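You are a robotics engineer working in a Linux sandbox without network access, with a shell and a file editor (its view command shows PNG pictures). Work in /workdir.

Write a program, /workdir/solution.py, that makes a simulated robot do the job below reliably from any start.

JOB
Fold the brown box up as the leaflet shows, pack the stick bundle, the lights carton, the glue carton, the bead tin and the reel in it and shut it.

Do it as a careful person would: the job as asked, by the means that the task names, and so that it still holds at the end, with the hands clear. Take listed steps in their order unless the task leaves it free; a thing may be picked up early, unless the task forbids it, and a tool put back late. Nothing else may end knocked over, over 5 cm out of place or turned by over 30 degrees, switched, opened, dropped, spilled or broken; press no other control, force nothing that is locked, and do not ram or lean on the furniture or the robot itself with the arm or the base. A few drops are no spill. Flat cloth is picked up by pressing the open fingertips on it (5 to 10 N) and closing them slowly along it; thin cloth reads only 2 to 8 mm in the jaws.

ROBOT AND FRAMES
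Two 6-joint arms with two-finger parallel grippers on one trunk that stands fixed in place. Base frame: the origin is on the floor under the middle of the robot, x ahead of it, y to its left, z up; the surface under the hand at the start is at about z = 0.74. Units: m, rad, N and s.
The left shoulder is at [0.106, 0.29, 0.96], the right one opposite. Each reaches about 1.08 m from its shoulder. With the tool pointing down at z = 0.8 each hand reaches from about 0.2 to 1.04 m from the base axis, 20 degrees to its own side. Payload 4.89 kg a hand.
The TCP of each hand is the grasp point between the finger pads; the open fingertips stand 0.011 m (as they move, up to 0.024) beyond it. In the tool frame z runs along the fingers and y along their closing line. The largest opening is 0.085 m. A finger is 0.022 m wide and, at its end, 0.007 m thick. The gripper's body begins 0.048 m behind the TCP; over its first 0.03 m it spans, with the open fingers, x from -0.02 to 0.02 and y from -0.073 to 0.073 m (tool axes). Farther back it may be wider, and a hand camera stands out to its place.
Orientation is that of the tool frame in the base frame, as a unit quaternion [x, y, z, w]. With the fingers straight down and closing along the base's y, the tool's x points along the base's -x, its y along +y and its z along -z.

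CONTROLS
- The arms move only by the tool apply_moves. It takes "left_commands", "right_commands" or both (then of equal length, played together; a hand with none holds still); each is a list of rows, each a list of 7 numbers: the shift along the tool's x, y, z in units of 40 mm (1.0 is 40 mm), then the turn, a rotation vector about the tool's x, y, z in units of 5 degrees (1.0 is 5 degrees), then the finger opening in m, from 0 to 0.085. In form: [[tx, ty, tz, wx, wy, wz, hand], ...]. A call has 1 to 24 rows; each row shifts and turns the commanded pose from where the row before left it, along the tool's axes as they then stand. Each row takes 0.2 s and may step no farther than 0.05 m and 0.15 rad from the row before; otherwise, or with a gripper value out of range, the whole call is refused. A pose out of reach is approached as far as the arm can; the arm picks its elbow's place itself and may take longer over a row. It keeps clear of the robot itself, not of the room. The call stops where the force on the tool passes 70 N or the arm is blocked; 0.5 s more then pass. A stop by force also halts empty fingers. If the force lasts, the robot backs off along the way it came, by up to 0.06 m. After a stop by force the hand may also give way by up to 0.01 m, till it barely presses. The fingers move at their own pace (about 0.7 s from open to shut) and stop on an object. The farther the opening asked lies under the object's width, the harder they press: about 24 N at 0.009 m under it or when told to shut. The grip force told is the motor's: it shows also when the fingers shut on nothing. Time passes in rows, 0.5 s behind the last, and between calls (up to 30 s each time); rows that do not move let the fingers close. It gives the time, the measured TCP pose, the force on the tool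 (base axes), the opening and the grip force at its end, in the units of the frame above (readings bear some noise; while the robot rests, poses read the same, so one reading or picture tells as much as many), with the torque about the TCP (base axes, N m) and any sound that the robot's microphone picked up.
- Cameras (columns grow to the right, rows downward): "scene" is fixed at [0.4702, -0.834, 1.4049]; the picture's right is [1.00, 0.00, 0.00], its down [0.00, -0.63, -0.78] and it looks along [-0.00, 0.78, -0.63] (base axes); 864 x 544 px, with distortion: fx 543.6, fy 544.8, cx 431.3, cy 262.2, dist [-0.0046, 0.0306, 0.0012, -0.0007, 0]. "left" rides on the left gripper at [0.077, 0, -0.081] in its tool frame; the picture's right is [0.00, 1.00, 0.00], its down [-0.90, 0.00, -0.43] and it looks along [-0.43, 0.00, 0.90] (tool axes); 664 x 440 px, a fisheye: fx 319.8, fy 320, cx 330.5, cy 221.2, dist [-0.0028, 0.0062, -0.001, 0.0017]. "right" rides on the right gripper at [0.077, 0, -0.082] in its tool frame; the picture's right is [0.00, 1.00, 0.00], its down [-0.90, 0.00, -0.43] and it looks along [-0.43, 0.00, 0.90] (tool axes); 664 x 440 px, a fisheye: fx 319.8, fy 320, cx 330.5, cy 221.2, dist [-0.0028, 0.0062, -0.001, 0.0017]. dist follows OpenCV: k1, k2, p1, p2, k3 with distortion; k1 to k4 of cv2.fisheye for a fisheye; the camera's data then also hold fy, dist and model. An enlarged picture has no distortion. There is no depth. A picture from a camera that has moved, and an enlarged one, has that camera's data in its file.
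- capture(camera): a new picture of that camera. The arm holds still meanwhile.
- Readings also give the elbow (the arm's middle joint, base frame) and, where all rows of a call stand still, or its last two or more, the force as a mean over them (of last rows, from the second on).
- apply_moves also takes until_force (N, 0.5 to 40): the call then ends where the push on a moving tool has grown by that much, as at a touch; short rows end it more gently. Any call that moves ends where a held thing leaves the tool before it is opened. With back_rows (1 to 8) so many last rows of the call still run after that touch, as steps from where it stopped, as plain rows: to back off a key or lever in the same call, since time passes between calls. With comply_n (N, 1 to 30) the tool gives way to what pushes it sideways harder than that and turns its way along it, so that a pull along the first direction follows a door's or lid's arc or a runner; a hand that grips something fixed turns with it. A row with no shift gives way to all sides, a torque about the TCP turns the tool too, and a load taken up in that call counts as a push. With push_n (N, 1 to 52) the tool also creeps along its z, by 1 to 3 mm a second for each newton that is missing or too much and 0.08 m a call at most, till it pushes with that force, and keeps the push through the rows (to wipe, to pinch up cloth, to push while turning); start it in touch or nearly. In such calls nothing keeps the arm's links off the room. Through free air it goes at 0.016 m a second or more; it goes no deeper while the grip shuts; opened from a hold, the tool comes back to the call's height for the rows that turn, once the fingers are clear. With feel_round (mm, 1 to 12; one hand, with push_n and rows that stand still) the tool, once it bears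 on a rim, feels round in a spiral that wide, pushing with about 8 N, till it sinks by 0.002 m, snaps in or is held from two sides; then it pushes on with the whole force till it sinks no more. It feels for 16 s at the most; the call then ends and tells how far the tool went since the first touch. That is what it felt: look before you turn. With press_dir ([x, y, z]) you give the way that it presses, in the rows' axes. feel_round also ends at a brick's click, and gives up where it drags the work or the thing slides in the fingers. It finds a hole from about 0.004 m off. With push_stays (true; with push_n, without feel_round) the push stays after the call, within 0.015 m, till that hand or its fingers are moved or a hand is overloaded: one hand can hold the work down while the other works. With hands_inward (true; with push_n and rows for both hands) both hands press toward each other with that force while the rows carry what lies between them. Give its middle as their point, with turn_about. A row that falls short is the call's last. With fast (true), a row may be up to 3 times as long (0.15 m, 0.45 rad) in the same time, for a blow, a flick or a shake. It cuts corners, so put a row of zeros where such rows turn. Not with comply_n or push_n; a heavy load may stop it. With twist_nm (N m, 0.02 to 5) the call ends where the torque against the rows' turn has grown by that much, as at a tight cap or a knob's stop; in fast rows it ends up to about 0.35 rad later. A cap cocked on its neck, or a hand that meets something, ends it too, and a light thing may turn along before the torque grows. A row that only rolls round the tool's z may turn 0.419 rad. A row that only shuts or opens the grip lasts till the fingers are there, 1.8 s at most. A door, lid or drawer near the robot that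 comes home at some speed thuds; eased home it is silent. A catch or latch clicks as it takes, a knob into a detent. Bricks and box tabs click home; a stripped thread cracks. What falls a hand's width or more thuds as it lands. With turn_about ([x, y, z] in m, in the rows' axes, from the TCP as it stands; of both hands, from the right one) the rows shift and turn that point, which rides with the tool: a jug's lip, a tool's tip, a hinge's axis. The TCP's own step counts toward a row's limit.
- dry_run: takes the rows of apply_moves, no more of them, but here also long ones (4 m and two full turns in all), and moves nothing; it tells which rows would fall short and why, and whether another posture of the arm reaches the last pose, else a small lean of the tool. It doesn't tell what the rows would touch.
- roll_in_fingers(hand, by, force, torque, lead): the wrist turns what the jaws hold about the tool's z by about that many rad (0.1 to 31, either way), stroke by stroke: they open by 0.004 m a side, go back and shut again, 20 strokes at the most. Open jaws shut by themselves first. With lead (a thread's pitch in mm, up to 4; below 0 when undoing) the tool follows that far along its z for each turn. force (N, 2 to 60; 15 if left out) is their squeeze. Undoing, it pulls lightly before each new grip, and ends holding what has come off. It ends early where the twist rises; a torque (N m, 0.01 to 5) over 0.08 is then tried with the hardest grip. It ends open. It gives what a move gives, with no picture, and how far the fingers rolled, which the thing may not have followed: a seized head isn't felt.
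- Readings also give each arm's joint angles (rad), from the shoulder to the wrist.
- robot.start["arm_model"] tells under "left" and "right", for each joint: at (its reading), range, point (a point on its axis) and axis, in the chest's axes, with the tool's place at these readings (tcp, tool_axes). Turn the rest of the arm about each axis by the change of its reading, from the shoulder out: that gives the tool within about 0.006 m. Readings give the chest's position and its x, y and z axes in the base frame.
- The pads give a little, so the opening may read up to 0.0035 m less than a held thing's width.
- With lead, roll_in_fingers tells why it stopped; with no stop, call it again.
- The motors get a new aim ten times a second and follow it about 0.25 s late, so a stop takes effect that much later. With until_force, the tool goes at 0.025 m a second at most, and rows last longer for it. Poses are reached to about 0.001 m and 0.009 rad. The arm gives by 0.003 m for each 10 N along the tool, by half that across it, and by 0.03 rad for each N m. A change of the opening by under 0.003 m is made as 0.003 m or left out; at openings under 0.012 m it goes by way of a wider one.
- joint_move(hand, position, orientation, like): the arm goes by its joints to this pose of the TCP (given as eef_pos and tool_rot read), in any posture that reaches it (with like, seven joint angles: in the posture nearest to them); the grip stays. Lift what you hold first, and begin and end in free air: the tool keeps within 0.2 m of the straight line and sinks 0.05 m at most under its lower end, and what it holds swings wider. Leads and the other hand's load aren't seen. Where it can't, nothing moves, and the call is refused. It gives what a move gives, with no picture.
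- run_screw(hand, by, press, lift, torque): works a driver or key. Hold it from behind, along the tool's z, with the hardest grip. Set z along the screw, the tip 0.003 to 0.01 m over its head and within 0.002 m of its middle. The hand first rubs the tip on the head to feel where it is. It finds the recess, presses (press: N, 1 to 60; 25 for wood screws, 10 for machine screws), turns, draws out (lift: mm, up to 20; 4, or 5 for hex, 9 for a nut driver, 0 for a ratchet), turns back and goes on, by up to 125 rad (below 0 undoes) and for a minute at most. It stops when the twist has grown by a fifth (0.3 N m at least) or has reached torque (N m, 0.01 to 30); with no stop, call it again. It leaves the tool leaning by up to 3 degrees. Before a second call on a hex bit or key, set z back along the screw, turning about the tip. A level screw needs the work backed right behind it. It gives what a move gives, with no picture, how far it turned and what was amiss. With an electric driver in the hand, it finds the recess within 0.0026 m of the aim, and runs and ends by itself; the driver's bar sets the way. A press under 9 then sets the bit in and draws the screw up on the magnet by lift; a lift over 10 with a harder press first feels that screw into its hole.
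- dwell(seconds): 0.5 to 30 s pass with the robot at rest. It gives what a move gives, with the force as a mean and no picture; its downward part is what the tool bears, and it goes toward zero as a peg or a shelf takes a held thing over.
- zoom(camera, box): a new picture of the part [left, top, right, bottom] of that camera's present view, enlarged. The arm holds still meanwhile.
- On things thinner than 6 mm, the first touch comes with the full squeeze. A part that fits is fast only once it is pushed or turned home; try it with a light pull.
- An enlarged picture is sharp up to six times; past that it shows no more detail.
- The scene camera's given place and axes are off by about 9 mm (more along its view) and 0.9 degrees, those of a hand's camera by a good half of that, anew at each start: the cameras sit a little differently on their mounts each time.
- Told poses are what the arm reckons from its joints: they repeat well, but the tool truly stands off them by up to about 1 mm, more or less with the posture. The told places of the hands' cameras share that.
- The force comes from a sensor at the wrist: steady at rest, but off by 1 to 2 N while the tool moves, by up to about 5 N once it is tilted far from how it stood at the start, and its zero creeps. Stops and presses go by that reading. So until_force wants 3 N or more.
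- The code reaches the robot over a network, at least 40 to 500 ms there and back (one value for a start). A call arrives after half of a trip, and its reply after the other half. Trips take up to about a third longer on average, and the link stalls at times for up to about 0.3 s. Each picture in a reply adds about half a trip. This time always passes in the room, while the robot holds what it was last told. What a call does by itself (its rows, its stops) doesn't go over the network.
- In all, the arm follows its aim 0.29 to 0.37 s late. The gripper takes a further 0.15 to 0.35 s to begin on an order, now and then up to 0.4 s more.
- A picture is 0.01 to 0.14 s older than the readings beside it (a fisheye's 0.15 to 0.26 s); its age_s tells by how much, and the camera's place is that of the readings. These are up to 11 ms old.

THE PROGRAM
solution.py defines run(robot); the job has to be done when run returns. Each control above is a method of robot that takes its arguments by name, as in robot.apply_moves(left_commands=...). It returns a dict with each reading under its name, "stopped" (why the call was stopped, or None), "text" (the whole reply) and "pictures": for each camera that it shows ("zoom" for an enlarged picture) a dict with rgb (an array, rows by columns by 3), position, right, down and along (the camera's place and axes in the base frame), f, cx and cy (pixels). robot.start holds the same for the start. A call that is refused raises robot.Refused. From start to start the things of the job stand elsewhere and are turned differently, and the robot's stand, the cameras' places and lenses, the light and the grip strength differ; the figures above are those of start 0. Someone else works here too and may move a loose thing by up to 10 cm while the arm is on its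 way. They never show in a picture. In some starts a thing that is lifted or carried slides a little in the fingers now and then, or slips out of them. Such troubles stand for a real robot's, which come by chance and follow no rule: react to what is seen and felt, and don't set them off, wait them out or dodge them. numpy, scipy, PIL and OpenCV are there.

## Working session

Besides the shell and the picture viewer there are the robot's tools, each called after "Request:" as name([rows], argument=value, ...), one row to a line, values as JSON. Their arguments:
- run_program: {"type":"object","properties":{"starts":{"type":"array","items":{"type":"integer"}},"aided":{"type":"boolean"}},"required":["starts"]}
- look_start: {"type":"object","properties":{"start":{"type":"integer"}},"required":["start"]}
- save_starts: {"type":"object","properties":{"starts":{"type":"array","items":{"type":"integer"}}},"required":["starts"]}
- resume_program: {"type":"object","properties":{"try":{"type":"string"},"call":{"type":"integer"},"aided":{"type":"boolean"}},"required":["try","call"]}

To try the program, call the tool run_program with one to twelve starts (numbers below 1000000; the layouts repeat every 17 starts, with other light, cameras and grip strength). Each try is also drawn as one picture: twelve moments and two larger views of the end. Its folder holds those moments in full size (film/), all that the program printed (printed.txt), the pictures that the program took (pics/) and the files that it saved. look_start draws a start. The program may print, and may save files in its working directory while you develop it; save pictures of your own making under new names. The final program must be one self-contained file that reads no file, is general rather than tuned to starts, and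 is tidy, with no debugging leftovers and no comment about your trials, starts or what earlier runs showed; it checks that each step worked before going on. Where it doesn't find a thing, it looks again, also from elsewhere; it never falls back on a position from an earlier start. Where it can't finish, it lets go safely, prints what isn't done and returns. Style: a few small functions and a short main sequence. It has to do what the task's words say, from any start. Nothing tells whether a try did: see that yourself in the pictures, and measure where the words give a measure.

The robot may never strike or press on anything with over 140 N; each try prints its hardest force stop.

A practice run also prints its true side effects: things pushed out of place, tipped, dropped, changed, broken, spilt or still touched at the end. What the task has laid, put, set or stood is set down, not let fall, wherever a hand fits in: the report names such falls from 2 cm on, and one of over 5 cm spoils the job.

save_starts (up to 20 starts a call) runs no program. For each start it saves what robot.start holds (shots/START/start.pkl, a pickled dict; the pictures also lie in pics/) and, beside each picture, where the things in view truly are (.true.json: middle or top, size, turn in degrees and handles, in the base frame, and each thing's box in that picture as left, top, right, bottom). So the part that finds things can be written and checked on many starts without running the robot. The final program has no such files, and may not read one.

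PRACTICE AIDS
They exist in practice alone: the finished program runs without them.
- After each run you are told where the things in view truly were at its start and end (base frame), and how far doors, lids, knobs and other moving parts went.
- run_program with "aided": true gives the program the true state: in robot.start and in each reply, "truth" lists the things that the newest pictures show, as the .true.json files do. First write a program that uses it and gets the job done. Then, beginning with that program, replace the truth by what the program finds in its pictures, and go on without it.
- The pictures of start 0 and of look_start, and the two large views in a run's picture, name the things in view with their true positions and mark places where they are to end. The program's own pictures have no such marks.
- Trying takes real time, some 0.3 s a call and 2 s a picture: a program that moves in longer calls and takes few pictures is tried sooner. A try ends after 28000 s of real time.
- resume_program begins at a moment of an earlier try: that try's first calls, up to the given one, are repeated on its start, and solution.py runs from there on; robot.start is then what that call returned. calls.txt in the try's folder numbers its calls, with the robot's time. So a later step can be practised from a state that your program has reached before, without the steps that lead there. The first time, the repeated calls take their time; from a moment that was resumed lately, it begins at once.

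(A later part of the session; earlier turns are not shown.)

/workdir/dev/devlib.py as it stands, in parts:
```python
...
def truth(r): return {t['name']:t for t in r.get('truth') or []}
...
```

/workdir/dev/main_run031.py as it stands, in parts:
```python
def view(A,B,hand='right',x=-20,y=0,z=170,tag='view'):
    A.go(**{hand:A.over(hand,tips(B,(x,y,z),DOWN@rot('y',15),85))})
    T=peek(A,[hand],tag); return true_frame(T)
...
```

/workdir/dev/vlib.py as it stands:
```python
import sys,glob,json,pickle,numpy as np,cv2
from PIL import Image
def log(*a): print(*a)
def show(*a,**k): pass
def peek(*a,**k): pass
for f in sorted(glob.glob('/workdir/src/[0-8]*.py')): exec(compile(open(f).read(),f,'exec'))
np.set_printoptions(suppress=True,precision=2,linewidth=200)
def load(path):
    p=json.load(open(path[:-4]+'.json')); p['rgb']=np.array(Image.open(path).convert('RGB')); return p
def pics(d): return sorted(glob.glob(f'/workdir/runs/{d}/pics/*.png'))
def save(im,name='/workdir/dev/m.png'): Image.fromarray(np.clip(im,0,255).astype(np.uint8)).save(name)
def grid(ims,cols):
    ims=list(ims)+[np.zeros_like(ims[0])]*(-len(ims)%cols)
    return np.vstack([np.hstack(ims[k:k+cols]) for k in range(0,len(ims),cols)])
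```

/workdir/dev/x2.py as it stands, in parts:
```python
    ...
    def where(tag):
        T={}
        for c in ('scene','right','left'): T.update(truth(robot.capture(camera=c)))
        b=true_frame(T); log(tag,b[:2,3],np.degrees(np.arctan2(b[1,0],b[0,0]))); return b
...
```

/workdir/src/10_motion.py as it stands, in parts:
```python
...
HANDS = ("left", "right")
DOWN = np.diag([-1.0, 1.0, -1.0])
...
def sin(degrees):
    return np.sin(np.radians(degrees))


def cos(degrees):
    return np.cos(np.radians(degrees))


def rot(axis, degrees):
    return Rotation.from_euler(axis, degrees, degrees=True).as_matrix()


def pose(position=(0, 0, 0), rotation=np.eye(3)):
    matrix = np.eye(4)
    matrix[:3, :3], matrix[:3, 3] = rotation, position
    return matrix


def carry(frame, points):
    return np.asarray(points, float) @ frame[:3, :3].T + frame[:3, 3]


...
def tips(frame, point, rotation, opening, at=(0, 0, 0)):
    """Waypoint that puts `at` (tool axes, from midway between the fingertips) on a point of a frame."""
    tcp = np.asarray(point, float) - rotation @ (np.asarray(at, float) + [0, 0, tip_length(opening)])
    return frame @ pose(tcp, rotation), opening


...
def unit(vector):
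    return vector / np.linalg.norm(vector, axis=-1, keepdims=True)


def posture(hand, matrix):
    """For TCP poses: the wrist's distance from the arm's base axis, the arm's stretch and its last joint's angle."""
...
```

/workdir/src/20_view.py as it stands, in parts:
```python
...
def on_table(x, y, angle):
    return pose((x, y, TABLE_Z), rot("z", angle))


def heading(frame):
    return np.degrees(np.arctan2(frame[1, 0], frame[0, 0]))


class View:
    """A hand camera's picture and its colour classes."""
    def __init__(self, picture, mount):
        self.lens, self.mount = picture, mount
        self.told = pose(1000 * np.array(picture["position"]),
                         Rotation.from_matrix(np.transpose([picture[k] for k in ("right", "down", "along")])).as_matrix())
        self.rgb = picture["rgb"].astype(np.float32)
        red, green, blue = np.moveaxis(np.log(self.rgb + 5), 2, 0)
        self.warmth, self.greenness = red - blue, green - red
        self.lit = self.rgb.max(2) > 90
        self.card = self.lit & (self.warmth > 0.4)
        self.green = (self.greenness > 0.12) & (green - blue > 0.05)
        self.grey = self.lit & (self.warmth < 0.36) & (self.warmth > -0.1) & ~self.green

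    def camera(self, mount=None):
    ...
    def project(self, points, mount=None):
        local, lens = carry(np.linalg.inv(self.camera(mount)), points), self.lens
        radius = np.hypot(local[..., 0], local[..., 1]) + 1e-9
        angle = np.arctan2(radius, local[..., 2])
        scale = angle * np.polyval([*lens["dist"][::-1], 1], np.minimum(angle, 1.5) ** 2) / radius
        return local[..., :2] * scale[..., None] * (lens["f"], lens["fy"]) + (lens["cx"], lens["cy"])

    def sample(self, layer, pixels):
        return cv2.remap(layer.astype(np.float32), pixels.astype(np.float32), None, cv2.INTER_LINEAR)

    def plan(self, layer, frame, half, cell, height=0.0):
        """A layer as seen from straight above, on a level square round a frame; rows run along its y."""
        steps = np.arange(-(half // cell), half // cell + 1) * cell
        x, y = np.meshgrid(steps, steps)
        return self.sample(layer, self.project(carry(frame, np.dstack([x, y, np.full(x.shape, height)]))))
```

View /workdir/dev/m.png

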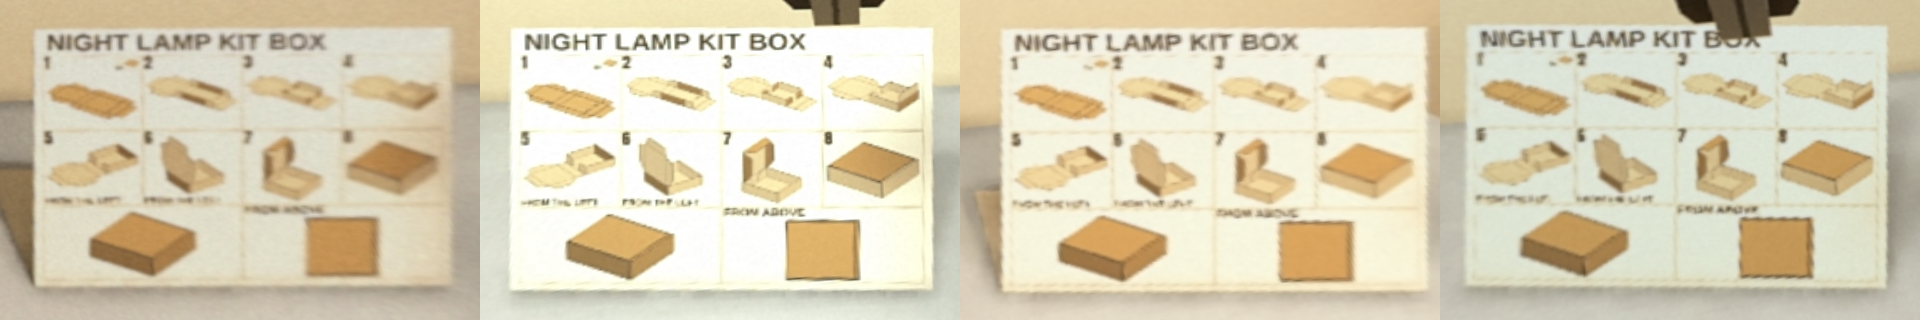

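```bash
cd /workdir && python3 - <<'E'
s=open('src/20_view.py').read()
s=s.replace('''        self.card = self.lit & (self.warmth > 0.4)
        self.green = (self.greenness > 0.12) & (green - blue > 0.05)
        self.grey = self.lit & (self.warmth < 0.36) & (self.warmth > -0.1) & ~self.green
''','''        self.tan = self.lit * np.clip((self.warmth - 0.36) / 0.15, -1, 1)
        self.green = (self.rgb.max(2) > 40) * np.clip((self.greenness - 0.1) / 0.08, -1, 1)
''')
s+='''

def search(views, layer, points, weights, centre, span, cell, angles):
    """Where near a frame a template of weighted points agrees best with a layer, and how well (1 is fully)."""
    points = np.asarray(points, float)
    rim, size = int(np.hypot(*points.T[:2]).max() // cell) + 1, 2 * (span // cell) + 1
    plans = {z: sum(v.plan(getattr(v, layer), centre, span + rim * cell, cell, z) for v in views) / len(views)
             for z in set(points[:, 2])}
    best = (-1, centre)
    for angle in angles:
        corners = np.rint((points @ rot("z", angle).T)[:, :2] / cell).astype(int) + rim
        score = sum(w * plans[z][j:j + size, i:i + size] for (i, j), z, w in zip(corners, points[:, 2], weights))
        j, i = np.array(np.unravel_index(score.argmax(), score.shape)) - size // 2
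        if score.max() / len(points) > best[0]:
            best = score.max() / len(points), centre @ pose((i * cell, j * cell, 0), rot("z", angle))
    return best[1], best[0]


def border(corners, spacing):
    """Points along a polygon's edges, and the outward normals there."""
    corners = np.asarray(corners, float)
    edges = np.roll(corners, -1, 0) - corners
    sense = np.sign(cv2.contourArea(corners.astype(np.float32), True))
    points, normals = [], []
    for corner, edge in zip(corners, edges):
        count = int(np.ceil(np.linalg.norm(edge) / spacing))
        points += [(*(corner + edge * (k + 0.5) / count), 0) for k in range(count)]
        normals += [sense * unit(np.array([edge[1], -edge[0], 0]))] * count
    return np.array(points), np.array(normals)


def straddling(points, normals, width):
    """Template of points just inside an outline (weight 1) and just outside it (weight -1)."""
    return np.r_[points - width * normals, points + width * normals], np.repeat([1, -1], len(points))


def rectangle(left, right, low, high):
    return [(left, low), (right, low), (right, high), (left, high)]
'''
open('src/20_view.py','w').write(s)
open('src/25_box.py','w').write('''

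# ---------------------------------------------------------------- the box
# Its frame lies under the middle of the base; y points to the front wall, and the lid lies toward -y.

CARD = 3.0
SIDE_X, WALL_Y, EAR_Y, WING_X = 81.3, 86.7, 83.2, 75.7
LID_Y, FLAP_Y, TUCK = -137.8, -300.8, 42.3


def blank():
    """Each panel's parent, crease (a point on it and the way across it) and outline in the flat blank."""
    panels = {
        "base": (None, (0, 0), (0, 1), rectangle(-SIDE_X, SIDE_X, -WALL_Y, WALL_Y)),
        "front": ("base", (0, WALL_Y), (0, 1), rectangle(-83, 83, WALL_Y, 137.6)),
        "rim": ("front", (0, 137.6), (0, 1), rectangle(-79, 79, 137.6, 144.4)),
        "inner": ("rim", (0, 144.4), (0, 1), rectangle(-78, 78, 144.4, 194.5)),
        "back": ("base", (0, -WALL_Y), (0, -1), rectangle(-83, 83, LID_Y, -WALL_Y)),
        "lid": ("back", (0, LID_Y), (0, -1), rectangle(-77, 77, FLAP_Y, LID_Y)),
        "flap": ("lid", (0, FLAP_Y), (0, -1), [(70, FLAP_Y), (-70, FLAP_Y), (-60, -343), (60, -343)])}
    ear = np.array([(84.5, EAR_Y), (131, EAR_Y), (131, 124), (121, 144), (84.5, 144)])
    wing = np.array([(WING_X, -145), (95, -155), (110, -172), (118, -191), (118, -277), (WING_X, -294)])
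    for side in (-1, 1):
        panels["side", side] = "base", (side * SIDE_X, 0), (side, 0), rectangle(side * SIDE_X, side * 132.8, -84.7, 84.7)
        panels["wing", side] = "lid", (side * WING_X, 0), (side, 0), wing * (side, 1)
        for end in (-1, 1):
            panels["ear", side, end] = ("side", side), (0, end * EAR_Y), (0, end), ear * (side, end)
    return panels


PANELS = blank()
BORDERS = {name: border(panel[3], 6) for name, panel in PANELS.items()}


def folded(frame, angles):
    """For each panel, the matrix that takes it from the flat blank to where it is."""
    places = {None: frame}
    for name, (parent, point, across, _) in PANELS.items():
        crease = np.array([*point, CARD / 2])
        turn = Rotation.from_rotvec(np.array([across[1], -across[0], 0]) * angles.get(name, 0), degrees=True).as_matrix()
        places[name] = places[parent] @ pose(crease - turn @ crease, turn)
    return places


def silhouette(view, places):
    mask = np.zeros(view.lit.shape, np.uint8)
    for name, (points, _) in BORDERS.items():
        for height in (0, CARD):
            pixels = view.project(carry(places[name], points + (0, 0, height)))
            cv2.fillPoly(mask, [np.rint(16 * pixels).astype(np.int32)], 1, shift=4)
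    return cv2.morphologyEx(mask, cv2.MORPH_CLOSE, np.ones((3, 3)))


def find_edges(view, places, reach):
    """Pairs points of the box's outline with card-to-table edges up to `reach` pixels off."""
    mask, steps, found = silhouette(view, places), np.arange(-reach - 3, reach + 3.1, 0.5), []
    for name, (points, normals) in BORDERS.items():
        low, high, ahead = (view.project(carry(places[name], points + shift))
                            for shift in (0, (0, 0, CARD), np.cross(normals, (0, 0, 1))))
        across = unit(ahead - low) @ [[0, 1], [-1, 0]]
        for way in (across, -across):
            upper = ((high - low) * way).sum(1) > 0
            start = np.where(upper[:, None], high, low)
            line = start[:, None] + steps[:, None] * way[:, None]
            outer = ~view.sample(mask, line[:, (steps > 1.6) & (steps < 6)]).any(1)
            warmth, lit = view.sample(view.warmth, line), view.sample(view.lit, line) > 0.5
            drop = warmth[:, 4:-8] - warmth[:, 8:-4]
            valid = lit[:, :-12] & lit[:, 12:] & (warmth[:, :-12] > 0.36) & (abs(warmth[:, 12:] - 0.16) < 0.22)
            peak = (drop * valid - 0.005 * abs(steps[6:-6])).argmax(1)
            for k in np.flatnonzero(outer):
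                if (drop * valid)[k, peak[k]] > 0.18:
                    slope = np.maximum(-np.diff(warmth[k, peak[k] + 2:peak[k] + 11]), 0) ** 2
                    offset = steps[peak[k] + 6] + slope @ np.arange(-1.75, 2, 0.5) / slope.sum()
                    found.append((name, points[k] + (0, 0, CARD * upper[k]), start[k] + offset * way[k], way[k]))
    return found
''')
E
cat > dev/t4.py <<'E'
exec(open('/workdir/dev/vlib.py').read())
import time
def fit(views,hands,frame,mounts,reaches=(12,6,3,3)):
    x=np.r_[frame[0,3],frame[1,3],heading(frame),mounts['left'],mounts['right'],0]
    for reach in reaches:
        P=folded(on_table(*x[:3]),{})
        for v,h in zip(views,hands): v.mount=x[3:9] if h=='left' else x[9:15]
        E=[find_edges(v,P,reach) for v in views]
        D=[[np.array([e[k] for e in es]) for k in (1,2,3)] for es in E]
        def res(x):
            F=on_table(*x[:3]); r=[((v.project(carry(F,d[0]),x[3:9] if h=='left' else x[9:15])-d[1])*d[2]).sum(1)+x[15] for v,h,d in zip(views,hands,D)]
            return np.concatenate(r+[x[3:15]/np.tile([3,3,3,.35,.35,.35],2)])
        s=least_squares(res,x,loss='soft_l1',f_scale=0.7); x=s.x
    for v,h in zip(views,hands): v.mount=x[3:9] if h=='left' else x[9:15]
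    return x,s.fun,E
if __name__=='__main__':
  ims=[]
  for s in (10,9,6):
    T,B=pickle.load(open(f'runs/033_start{s}/truth.pkl','rb'))
    fs=pics(f'033_start{s}')[7:-2]; V=[View(load(f),np.zeros(6)) for f in fs]; H=['left' if 'left' in f else 'right' for f in fs]
    t=time.time(); x,r,E=fit(V,H,B,{'left':np.zeros(6),'right':np.zeros(6)})
    print(s,time.time()-t,x[:3]-(B[0,3],B[1,3],heading(B)),x[3:],np.median(abs(r)),[len(e) for e in E])
    F=on_table(*x[:3])
    X,Y=np.meshgrid(np.arange(0,150,.4),np.arange(-360,210,.4),indexing='ij')
    if s==10:
      for sg in (1,-1):
        im=np.mean([v.sample(v.tan,v.project(carry(F,np.dstack([sg*X,Y,0*X+2])))) for v in (V[3],V[8],V[4],V[9])],0)
        im=np.dstack([im*110+128]*3)
        for n,p in PANELS.items():
            c=np.array(p[3],float)*(sg,1); cv2.polylines(im,[np.rint(np.c_[c[:,1]+360,c[:,0]]/.4).astype(np.int32)],True,(255,0,0))
        ims.append(im)
  save(np.vstack(ims))
E
python3 dev/t4.py
```

```text
10 1.0904603004455566 [-0.12 -0.36 -0.28] [  3.5    7.12   4.21  -0.06   0.39   0.72 -10.78  -2.54  -1.78  -0.22   0.67   0.3    0.04] 0.41245677208084625 [279, 183, 213, 270, 278, 279, 171, 204, 267, 268]
9 0.9113798141479492 [ 0.22 -0.84 -0.08] [-3.25 -3.05 -4.44  0.47  0.17 -0.01 -4.45  6.02  0.62  0.33  0.8   0.63 -0.03] 0.4007850693659585 [220, 164, 184, 188, 203, 172, 187, 233, 222]
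6 0.9482877254486084 [ 0.9   0.51 -0.03] [ -0.95   5.17 -10.68   0.2    0.79   0.2   -6.83   1.32  -0.48  -0.3    0.88   0.05  -0.02] 0.43009583972030674 [224, 153, 147, 213, 204, 208, 130, 142, 213, 211]
```

View /workdir/dev/m.png

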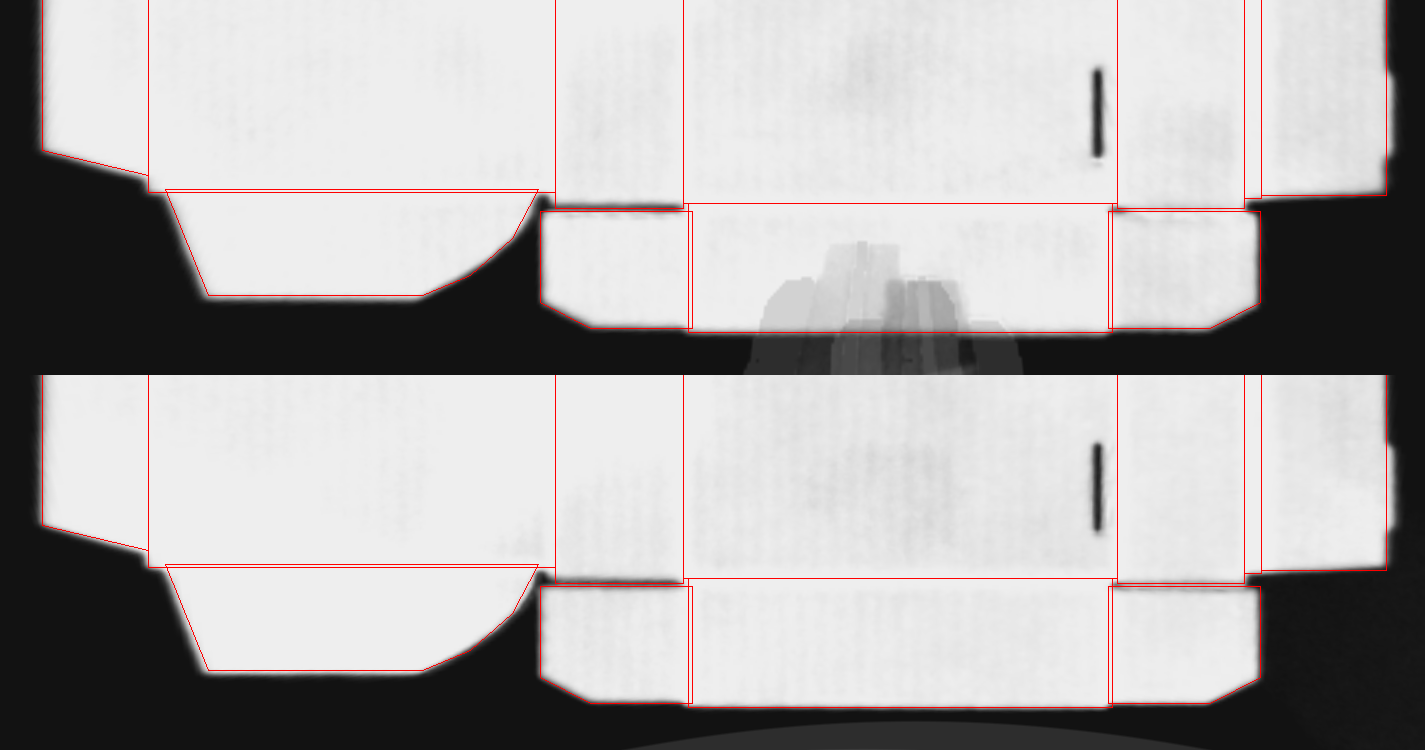

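```bash
cd /workdir && cat > dev/t5.py <<'E'
__name__='x'; exec(open('/workdir/dev/t4.py').read())
acc={}
for s in (10,9,6):
    T,B=pickle.load(open(f'runs/033_start{s}/truth.pkl','rb'))
    fs=pics(f'033_start{s}')[7:-2]; V=[View(load(f),np.zeros(6)) for f in fs]; H=['left' if 'left' in f else 'right' for f in fs]
    x,r,E=fit(V,H,B,{'left':np.zeros(6),'right':np.zeros(6)}); F=on_table(*x[:3])
    print(s,x[:3]-(B[0,3],B[1,3],heading(B)),x[3:],np.median(abs(r)))
    for v,es in zip(V,E):
        for name,p,px,way in es:
            pts,ns=BORDERS[name]; k=np.argmin(np.linalg.norm(pts[:,:2]-p[:2],axis=1)); n=ns[k]
            a,b=v.project(carry(F,[p,p+n])); d=((px-a)@way)/((b-a)@way)
            key=(name if isinstance(name,str) else name[0]+str(name[2:]),round(abs(p[0])/12)*12,round(p[1]/16)*16,round(abs(n[0]),1),round(n[1],1))
            acc.setdefault(key,[]).append(d)
last=None
for k in sorted(acc,key=lambda k:(k[0],k[3],k[4],k[2],k[1])):
    if len(acc[k])<15: continue
    if (k[0],k[3],k[4])!=last: print(); print(k[0],k[3:],end=': '); last=(k[0],k[3],k[4])
    print(f'({k[1]},{k[2]}) {np.median(acc[k]):.1f}',end='  ')
E
python3 dev/t5.py
```

```text
10 [-0.12 -0.36 -0.28] [  3.5    7.12   4.21  -0.06   0.39   0.72 -10.78  -2.54  -1.78  -0.22   0.67   0.3    0.04] 0.41245677208084625
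9 [ 0.22 -0.84 -0.08] [-3.25 -3.05 -4.44  0.47  0.17 -0.01 -4.45  6.02  0.62  0.33  0.8   0.63 -0.03] 0.4007850693659585
6 [ 0.9   0.51 -0.03] [ -0.95   5.17 -10.68   0.2    0.79   0.2   -6.83   1.32  -0.48  -0.3    0.88   0.05  -0.02] 0.43009583972030674

back (np.float64(0.0), np.float64(-1.0)): (84,-144) 2.1  
ear(-1,) (np.float64(0.0), np.float64(-1.0)): (96,-144) -1.0  (108,-144) -1.3  (120,-144) -1.3  
ear(-1,) (np.float64(0.9), np.float64(-0.4)): (120,-144) -1.1  (132,-128) -0.9  
ear(-1,) (np.float64(1.0), np.float64(-0.0)): (132,-128) -0.6  (132,-112) -0.4  (132,-96) -0.4  (132,-80) -0.1  
ear(1,) (np.float64(0.0), np.float64(1.0)): (84,144) -1.0  (96,144) -0.9  (108,144) -1.0  (120,144) -1.0  
ear(1,) (np.float64(0.9), np.float64(0.4)): (132,128) -0.3  (120,144) -0.3  
ear(1,) (np.float64(1.0), np.float64(0.0)): (132,80) 0.0  (132,96) -0.0  (132,112) 0.0  (132,128) -0.0  
flap (np.float64(0.0), np.float64(-1.0)): (0,-336) 0.1  (12,-336) 0.1  (24,-336) 0.0  (36,-336) 0.0  (48,-336) 0.0  (60,-336) 0.0  
flap (np.float64(1.0), np.float64(-0.2)): (60,-336) 0.2  (60,-320) 0.8  (72,-320) 1.2  (72,-304) 1.4  
inner (np.float64(0.0), np.float64(1.0)): (0,192) -0.4  (12,192) -0.5  (24,192) -0.1  (36,192) 2.4  (48,192) 2.3  (60,192) 1.5  (72,192) -0.7  
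inner (np.float64(1.0), np.float64(-0.0)): (72,144) 0.7  (72,160) 0.1  (72,176) -0.7  (72,192) -1.5  
lid (np.float64(0.0), np.float64(-1.0)): (72,-304) 0.3  
lid (np.float64(1.0), np.float64(-0.0)): (72,-304) 0.6  
side() (np.float64(1.0), np.float64(0.0)): (132,-80) -0.4  (132,-64) -0.3  (132,-48) -0.2  (132,-32) -0.1  (132,-16) -0.1  (132,0) -0.1  (132,16) -0.0  (132,32) -0.0  (132,48) 0.0  (132,64) 0.0  (132,80) -0.2  
wing() (np.float64(0.4), np.float64(-0.9)): (84,-288) 0.9  (96,-288) 0.9  (108,-288) 1.1  (120,-272) 1.1  
wing() (np.float64(0.5), np.float64(0.9)): (96,-160) 1.4  (84,-144) 1.2  
wing() (np.float64(0.7), np.float64(0.7)): (108,-176) -0.6  (96,-160) 0.9  (108,-160) 0.5  
wing() (np.float64(0.9), np.float64(0.4)): (120,-192) 0.6  (108,-176) -0.1  (120,-176) 0.5  
wing() (np.float64(1.0), np.float64(-0.0)): (120,-272) 1.2  (120,-256) 1.2  (120,-240) 1.3  (120,-224) 1.4  (120,-208) 1.4  (120,-192) 1.5  
```

```bash
cd /workdir && python3 - <<'E'
s=open('src/25_box.py').read()
s=s.replace('"base": (None, (0, 0), (0, 1),','"base": (None, (0, -WALL_Y), (0, 1),')
s=s.replace('rectangle(-78, 78, 144.4, 194.5)','[(79, 144.4), (76.3, 194), (-76.3, 194), (-79, 144.4)]')
s=s.replace('rectangle(-77, 77, FLAP_Y, LID_Y)','rectangle(-77.5, 77.5, FLAP_Y, LID_Y)')
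s=s.replace('[(70, FLAP_Y), (-70, FLAP_Y),','[(72, FLAP_Y), (-72, FLAP_Y),')
s=s.replace('[(84.5, EAR_Y), (131, EAR_Y), (131, 124), (121, 144), (84.5, 144)]','[(84.5, EAR_Y), (131, EAR_Y), (130.7, 123.5), (121, 143), (84.5, 143)]')
s=s.replace('[(WING_X, -145), (95, -155), (110, -172), (118, -191), (118, -277), (WING_X, -294)]','[(WING_X, -143.3), (96, -154), (109, -170), (119.4, -192), (119.2, -277.8), (WING_X, -295)]')
s=s.replace('''    for side in (-1, 1):
        panels["side"''','''    for side in (-1, 1):
        panels["tab", side] = "inner", (0, 194), (0, 1), rectangle(side * 30, side * 62, 193, 196.8)
        panels["side"''')
open('src/25_box.py','w').write(s)
open('src/30_scene.py','w').write('''

# ---------------------------------------------------------------- the workplace

TABLE = rectangle(-400, 400, -655, 655)
TRAY = rectangle(-95, 95, -150, 150)
LEAFLET_DRAWINGS = ((100, 43, 53, 32), (-100, 41, 37, 30), (-152, 121, 45, 27), (54, 120, 30, 26), (149, 190, 42, 17))


def locate(views, layer, template, angles, cell=8):
    """Searches the whole workplace coarsely, then finely round the best place."""
    frame, _ = search(views, layer, *template, on_table(650, -50, 0), 72 * cell, cell, angles)
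    return search(views, layer, *template, frame, 30, 3, np.arange(-4, 4.1, 0.5))


def table_template():
    points, weights = straddling(*border(TABLE, 40), 12)
    near = points[:, 0] < 250
    return points[near], -weights[near]


def leaflet_template():
    """Points in and around the brown drawings of the leaflet, which leans back from its foot at x = 0."""
    points, weights = [], []
    for y, z, half_width, half_height in LEAFLET_DRAWINGS:
        for size, weight in ((0.6, 1), (1.45, -1)):
            for angle in range(0, 360, 45):
                height = 10 * round((z + size * half_height * sin(angle)) / 10)
                points.append((0.577 * height, y + size * half_width * cos(angle), height))
                weights.append(weight)
    return points, weights


def blank_template():
    points, normals = (np.concatenate(parts) for parts in zip(*(border(p[3], 20) for p in PANELS.values())))
    outer = [all(cv2.pointPolygonTest(np.float32(p[3]), tuple(point[:2]), False) < 0 for p in PANELS.values())
             for point in points + 10 * normals]
    return straddling(points[outer], normals[outer], 10)
''')
E
cat > dev/t6.py <<'E'
exec(open('/workdir/dev/vlib.py').read())
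import time
def scene(V):
    t=time.time()
    o={'table':locate(V,'tan',table_template(),range(-88,90,2)),'leaf':locate(V,'tan',leaflet_template(),range(-80,81,4)),
       'tray':locate(V,'green',straddling(*border(TRAY,25),12),range(-90,90,5)),'box':locate(V,'tan',blank_template(),range(-80,81,3))}
    return o,time.time()-t
def fmt(o): return ' | '.join(f'{k} {F[0,3]:.0f} {F[1,3]:.0f} {heading(F):.1f} ({q:.2f})' for k,(F,q) in o.items())
def tr(T):
    s=''
    for k,t in T.items():
        if k=='brown box': s+=f" box {t['centre'][:2]} {t['yaw']-180 if t['yaw']>0 else t['yaw']+180}"
        if k=='brown box leaflet': a=t['yaw']+90; s+=f" leaf {1000*t['centre'][0]-97*cos(a):.0f} {1000*t['centre'][1]-97*sin(a):.0f} {a}"
        if 'tray' in k: s+=f" tray {t['centre'][:2]} {t['yaw']}"
    return s
if __name__=='__main__':
  for s in (6,9,10,11):
    V=[View(load(f),np.zeros(6)) for f in pics(f'033_start{s}')[3:7]]
    o,t=scene(V); print(s,f'{t:.1f}',fmt(o)); print('    ',tr(pickle.load(open(f'runs/033_start{s}/truth.pkl','rb'))[0]))
  for s in range(17):
    T={}
    for f in glob.glob(f'shots/{s}/pics/*.true.json'): T.update({t['name']:t for t in json.load(open(f))['things']})
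    V=[View(load(f'shots/{s}/pics/000_{h}.png'),np.zeros(6)) for h in HANDS]
    o,t=scene(V); print(s,fmt(o)); print('    ',tr(T))
E
python3 dev/t6.py
```

```text
6 1.2 table 856 -271 -0.5 (0.32) | leaf 610 -151 -2.5 (0.70) | tray 434 89 20.0 (0.50) | box 327 -293 -5.0 (0.45)
      box [0.327, -0.29] -5.0 leaf 610 -149 -4.0 tray [0.43, 0.088] -160.0
9 1.1 table 748 -224 -0.5 (0.46) | leaf 757 -191 4.0 (0.62) | tray 538 198 30.0 (0.56) | box 541 -275 -21.5 (0.67)
      box [0.539, -0.273] -22.0 tray [0.532, 0.202] -150.0
10 1.2 table 692 -119 -0.5 (0.43) | leaf 684 -166 -12.5 (0.61) | tray 502 286 -45.0 (0.52) | box 461 -133 -0.0 (0.58)
      box [0.464, -0.13] -1.0 leaf 685 -158 -14.0
11 1.2 table 956 20 45.0 (0.40) | leaf 966 13 35.5 (0.40) | tray 554 142 39.0 (0.43) | box 834 -210 28.5 (0.44)
      box [0.834, -0.206] 29.0 tray [0.551, 0.139] 39.0
0 table 709 -72 -0.5 (0.38) | leaf 694 -136 13.5 (0.68) | tray 572 279 78.5 (0.66) | box 451 -119 -22.5 (0.51)
      box [0.443, -0.121] -23.0 tray [0.574, 0.285] -102.0 leaf 692 -137 15.0
1 table 937 -170 -1.5 (0.25) | leaf 626 -186 -3.5 (0.63) | tray 429 256 -60.0 (0.54) | box 409 -209 -15.0 (0.52)
      box [0.407, -0.21] -15.0 leaf 629 -190 -4.0
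2 table 984 -215 0.5 (0.24) | leaf 682 -237 -6.5 (0.48) | tray 531 177 68.5 (0.46) | box 473 -197 -14.0 (0.45)
      box [0.466, -0.19] -16.0 leaf 680 -230 -8.0 tray [0.524, 0.177] 69.0
3 table 751 -112 -0.5 (0.24) | leaf 660 -20 -3.0 (0.59) | tray 446 271 65.0 (0.31) | box 389 -56 30.0 (0.40)
      box [0.384, -0.048] 30.0 tray [0.432, 0.273] 65.0 leaf 655 -14 -4.0
4 table 814 -103 -0.5 (0.30) | leaf 712 -153 21.0 (0.38) | tray 561 301 15.5 (0.71) | box 443 -126 30.5 (0.45)
      box [0.435, -0.137] 31.0 tray [0.551, 0.287] 16.0 leaf 705 -167 19.0
5 table 954 -266 1.5 (0.29) | leaf 694 -161 -12.5 (0.77) | tray 460 128 32.5 (0.40) | box 423 -331 9.0 (0.40)
      box [0.419, -0.325] 8.0 leaf 687 -156 -13.0 tray [0.458, 0.126] -147.0
6 table 860 -272 1.0 (0.28) | leaf 607 -149 -4.0 (0.74) | tray 435 91 20.0 (0.35) | box 762 -62 -9.5 (0.15)
      box [0.327, -0.29] -5.0 leaf 610 -149 -4.0 tray [0.43, 0.088] -160.0
7 table 954 -136 -2.5 (0.28) | leaf 582 -175 11.0 (0.61) | tray 477 279 15.0 (0.65) | box 426 -205 -3.0 (0.50)
      box [0.427, -0.198] -3.0 leaf 586 -170 11.0 tray [0.486, 0.281] -166.0
8 table 944 -114 1.5 (0.30) | leaf 656 -102 14.5 (0.48) | tray 418 214 -76.5 (0.38) | box 418 -98 -3.5 (0.38)
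      box [0.409, -0.099] -6.0 leaf 655 -103 12.0
9 table 751 -224 0.0 (0.53) | leaf 751 -194 3.0 (0.67) | tray 527 204 29.5 (0.63) | box 541 -275 -21.5 (0.57)
      box [0.539, -0.273] -22.0 tray [0.532, 0.202] -150.0
10 table 994 -122 -1.5 (0.31) | leaf 686 -161 -15.5 (0.47) | tray 506 290 -45.0 (0.50) | box 463 -136 1.0 (0.44)
      box [0.464, -0.13] -1.0 leaf 685 -158 -14.0
11 table 958 22 44.5 (0.38) | leaf 977 15 37.5 (0.32) | tray 542 151 39.0 (0.34) | box 834 -210 28.0 (0.44)
      box [0.834, -0.206] 29.0 tray [0.551, 0.139] 39.0
12 table 933 -258 2.5 (0.22) | leaf 655 -164 -3.0 (0.69) | tray 413 137 -23.5 (0.27) | box 386 -274 20.0 (0.36)
      box [0.393, -0.272] 21.0 leaf 659 -164 -3.0 tray [0.421, 0.127] -24.0
13 table 978 -116 0.5 (0.20) | leaf 635 -27 5.0 (0.71) | tray 431 265 -3.0 (0.38) | box 447 -117 -25.5 (0.50)
      box [0.442, -0.114] -26.0 tray [0.434, 0.261] -2.0 leaf 634 -24 6.0
14 table 1005 -224 -1.0 (0.25) | leaf 759 -186 -11.5 (0.54) | tray 490 158 39.5 (0.58) | box 477 -279 2.0 (0.62)
      box [0.475, -0.282] 1.0 tray [0.494, 0.158] 40.0
15 table 1098 -214 2.0 (0.24) | leaf 754 -266 6.0 (0.58) | tray 645 192 0.0 (0.63) | box 566 -280 7.5 (0.68)
      box [0.568, -0.274] 7.0
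16 table 765 -128 -0.5 (0.29) | leaf 610 -149 8.5 (0.61) | tray 587 268 -5.0 (0.61) | box 402 -66 -20.0 (0.44)
      box [0.402, -0.059] -20.0 leaf 611 -149 9.0 tray [0.587, 0.268] -7.0
```

```bash
cd /workdir && python3 - <<'E'
s=open('src/20_view.py').read()
s=s.replace('''    plans = {z: sum(v.plan(getattr(v, layer), centre, span + rim * cell, cell, z) for v in views) / len(views)
             for z in set(points[:, 2])}
    best = (-1, centre)
''','''    plans, best = {}, (-1, centre)
    for z in set(points[:, 2]):
        stack = np.array([v.plan(getattr(v, layer), centre, span + rim * cell, cell, z) for v in views])
        plans[z] = stack.sum(0) / np.maximum((stack != 0).sum(0), 1)
''')
open('src/20_view.py','w').write(s)
s=open('src/30_scene.py').read()
s=s.replace("near = points[:, 0] < 250","near = points[:, 0] < 100")
open('src/30_scene.py','w').write(s)
E
cat > dev/t7.py <<'E'
__name__='x'; exec(open('/workdir/dev/t6.py').read())
for s in (6,9,10,11):
    V=[View(load(f),np.zeros(6)) for f in pics(f'033_start{s}')[3:7]]
    o,t=scene(V); print(s,f'{t:.1f}',fmt(o))
L={}
for s in range(17):
    V=[View(load(f'shots/{s}/pics/000_{h}.png'),np.zeros(6)) for h in HANDS]
    if s in (6,9,10,11): V=[View(load(f),np.zeros(6)) for f in pics(f'033_start{s}')[3:7]]
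    o,t=scene(V); L[s]={k:v[0] for k,v in o.items()}; print(s,fmt({k:o[k] for k in ('table','leaf')}))
pickle.dump(L,open('dev/layouts.pkl','wb'))
E
python3 dev/t7.py
```

```text
6 1.1 table 597 -274 -0.5 (0.51) | leaf 610 -151 -2.5 (0.79) | tray 423 85 20.0 (0.65) | box 327 -293 -6.0 (0.78)
9 1.3 table 746 -228 -0.5 (0.80) | leaf 754 -194 3.0 (0.82) | tray 534 199 29.5 (0.61) | box 541 -275 -21.5 (0.79)
10 1.2 table 692 -116 0.0 (0.79) | leaf 684 -167 -13.0 (0.75) | tray 492 276 -45.0 (0.61) | box 461 -133 -0.0 (0.75)
11 1.1 table 958 23 45.0 (0.60) | leaf 966 13 35.5 (0.74) | tray 554 142 39.0 (0.46) | box 834 -210 28.5 (0.55)
0 table 706 -69 0.0 (0.51) | leaf 693 -133 13.5 (0.71)
1 table 934 -170 -1.5 (0.35) | leaf 623 -189 -4.0 (0.74)
2 table 987 -215 0.0 (0.36) | leaf 682 -237 -6.5 (0.62)
3 table 402 146 -90.0 (0.35) | leaf 660 -20 -3.0 (0.68)
4 table 1003 -100 1.0 (0.42) | leaf 697 -151 14.0 (0.63)
5 table 966 -272 0.0 (0.48) | leaf 694 -161 -13.0 (0.83)
6 table 597 -274 -0.5 (0.51) | leaf 610 -151 -2.5 (0.79)
7 table 951 -133 -2.0 (0.44) | leaf 582 -176 11.0 (0.76)
8 table 949 -111 2.0 (0.44) | leaf 656 -102 14.5 (0.74)
9 table 746 -228 -0.5 (0.80) | leaf 754 -194 3.0 (0.82)
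10 table 692 -116 0.0 (0.79) | leaf 684 -167 -13.0 (0.75)
11 table 958 23 45.0 (0.60) | leaf 966 13 35.5 (0.74)
12 table 795 -277 -1.5 (0.36) | leaf 655 -164 -3.5 (0.78)
13 table 900 -114 1.0 (0.34) | leaf 635 -27 5.0 (0.77)
14 table 1004 -223 -1.5 (0.38) | leaf 759 -186 -11.5 (0.60)
15 table 1097 -214 2.0 (0.35) | leaf 754 -263 5.5 (0.72)
16 table 1009 133 -89.5 (0.35) | leaf 611 -147 8.5 (0.81)
```

```bash
cd /workdir && cat > dev/t8.py <<'E'
exec(open('/workdir/dev/vlib.py').read())
L=pickle.load(open('dev/layouts.pkl','rb'))
TY={0:-70,1:-170,2:-215,3:-112,4:-102,5:-268,7:-135,8:-113,12:-265,13:-115,14:-224,15:-214,16:-128}
for s,y in TY.items(): L[s]['table']=on_table(L[s]['leaf'][0,3],y,0)
L[4]['leaf']=on_table(705,-167,19)
pickle.dump(L,open('dev/layouts2.pkl','wb'))
def R(lx=0,ly=0,yaw=0): return rot('x',lx)@rot('y',ly)@rot('z',yaw)@DOWN
A={'right':[((-150,-6,0),R()),((150,36,0),R()),((110,-130,10),R(0,12)),((-110,-130,10),R(0,-12)),((-40,-95,10),R(24)),((0,-25,0),R(35,0,-90)),((0,-20,0),R(30,0,90)),((45,81,50),R(15,10,90))],
   'left':[((45,15,0),R(-35,0,-90)),((110,130,10),R(0,12)),((-110,130,10),R(0,-12)),((-40,95,10),R(-24)),((0,205,0),R(0,0,-90)),((0,190,20),R(-27,0,-90)),((-35,60,20),R(0,-15)),((0,25,0),R(-35,0,90))]}
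Bp={'right':[((0,-355,0),R(0,0,90)),((0,-330,60),R(32,0,90)),((135,-240,0),R()),((-135,-240,0),R()),((0,-330,60),R(35))],
   'left':[((-25,-235,0),R(-22,-25)),((25,-235,0),R(-27,0,-90)),((0,-63,10),R()),((22,-22,10),R(0,0,-90))]}
ZA=[(172,-150,150),(90,0,235),(130,-350,0)]; SA=[(-165,-45),(-165,45),(165,0),(-30,225),(30,225),(0,-300)]
ZB=[(105,-110,125),(160,-300,-140),(90,-400,0)]; SB=[(-85,90),(85,90),(-150,-265),(-150,-215),(150,-240),(-35,-375),(35,-375)]
X,Y,T=np.meshgrid(np.arange(300,860,10.),np.arange(-500,100,10.),np.arange(-40,51,5.),indexing='ij')
C=np.tile(np.eye(4),(X.size,1,1)); C[:,0,3],C[:,1,3],C[:,2,3]=X.ravel(),Y.ravel(),740; C[:,:3,:3]=Rotation.from_euler('z',T.ravel()[:,None],degrees=True).as_matrix(); I=np.linalg.inv(C)
def reach(K):
    m={}
    for h,ps in K.items():
        for k,(p,r) in enumerate(ps):
            M=C@tips(np.eye(4),p,r,0)[0]; a,b,c=posture(h,M); M2=M.copy(); M2[:,2,3]+=120; b=np.maximum(b,posture(h,M2)[1])
            m[f'{h[0]}{k}rad']=a-275; m[f'{h[0]}{k}str']=817-b; m[f'{h[0]}{k}tw']=3*(172-abs(c))
    return m
def room(l,Z,S):
    m={}
    q=(np.linalg.inv(l['table'])@C@np.c_[S,np.zeros(len(S)),np.ones(len(S))].T); m['table']=np.minimum(400-abs(q[:,0]),655-abs(q[:,1])).min(1)
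    for n,poly in (('leaf',rectangle(0,193,-210,210)),('tray',TRAY)):
        P=carry(l[n],np.r_[border(poly,40)[0],np.c_[poly,np.zeros(4)]]); q=I@np.c_[P,np.ones(len(P))].T
        m[n]=np.min([np.maximum(abs(q[:,0])-w,np.maximum(a-q[:,1],q[:,1]-b)).min(1) for w,a,b in Z],0)
    return m
RA,RB=reach(A),{k+'B':v for k,v in reach(Bp).items()}
for s in range(17):
    l=L[s]; mA={**RA,**room(l,ZA,SA)}; mB={**RB,**{k+'B':v for k,v in room(l,ZB,SB).items()}}
    b=l['box']; out=f'{s:2d} ({b[0,3]:.0f},{b[1,3]:.0f},{heading(b):.0f})'
    for tag,m in (('both',{**mA,**mB}),('A',mA),('B',mB)):
        v=np.min(list(m.values()),0); k=(np.minimum(v,25)-0.01*np.hypot(X.ravel()-b[0,3],Y.ravel()-b[1,3])-0.05*abs(T.ravel()-heading(b))).argmax()
        out+=f' | {tag} {X.flat[k]:.0f},{Y.flat[k]:.0f},{T.flat[k]:.0f} m={v[k]:.0f}'
        if v[k]<15: out+=' '+','.join(sorted(m,key=lambda n:m[n][k])[:3])
    print(out)
E
python3 dev/t8.py
```

```text
 0 (450,-122,-22) | both 490,-170,10 m=25 | A 490,-170,10 m=25 | B 500,-90,-5 m=28
 1 (409,-209,-15) | both 450,-100,0 m=-9 tray,r3radB,leaf | A 430,-110,-15 m=5 tray,leaf,r3rad | B 480,-30,-15 m=18
 2 (473,-197,-14) | both 500,-200,-5 m=9 r3rad,leaf,r3radB | A 470,-170,-25 m=11 tray,leaf,r3rad | B 530,-100,-15 m=28
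 3 (388,-61,30) | both 440,-210,25 m=9 leaf,r0rad,r3rad | A 500,-400,20 m=26 | B 400,-90,20 m=26
 4 (443,-126,30) | both 500,-190,20 m=27 | A 500,-190,20 m=27 | B 440,-130,25 m=28
 5 (424,-332,8) | both 480,-270,5 m=-14 leaf,tray,l1strB | A 480,-450,15 m=11 leaf,r0rad,table | B 440,-250,10 m=24
 6 (327,-293,-6) | both 440,-310,10 m=-31 r3rad,r0rad,l1strB | A 430,-430,40 m=-1 l6str,l7tw,leaf | B 480,-240,0 m=16
 7 (426,-205,-3) | both 380,-60,15 m=-7 r3radB,leaf,tray | A 460,-460,20 m=4 r0rad,l6str,leaf | B 360,-250,25 m=22
 8 (418,-98,-3) | both 450,-190,25 m=23 | A 490,-260,15 m=27 | B 470,-60,0 m=25
 9 (541,-275,-22) | both 520,-230,0 m=9 table,l1strB,tray | A 540,-250,-5 m=26 | B 570,-180,-10 m=32
10 (461,-133,-0) | both 510,-110,-15 m=4 tray,tableB,leaf | A 480,-150,-20 m=14 tray,leaf,table | B 430,-260,10 m=21
11 (834,-210,28) | both 780,-50,10 m=-57 tray,r1str,tableB | A 770,-150,15 m=-24 l1str,table,r2str | B 810,20,0 m=-17 trayB,leafB,l1strB
12 (390,-276,20) | both 450,-270,15 m=-11 tray,r3rad,leaf | A 470,-450,20 m=10 r0rad,l6str,leaf | B 390,-250,20 m=24
13 (447,-117,-26) | both 460,-240,20 m=11 leaf,l0strB,r0rad | A 500,-400,20 m=27 | B 480,-50,-5 m=25
14 (477,-279,2) | both 570,-230,-15 m=-3 leaf,tableB,l1strB | A 540,-280,-5 m=13 table,leaf,tray | B 500,-210,10 m=22
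15 (566,-280,8) | both 540,-210,0 m=15 l1strB,tray,table | A 550,-280,5 m=28 | B 510,-210,5 m=26
16 (402,-66,-20) | both 400,-70,15 m=6 r3rad,leafB,tray | A 410,-70,10 m=10 r3rad,leaf,tray | B 360,40,15 m=25
```

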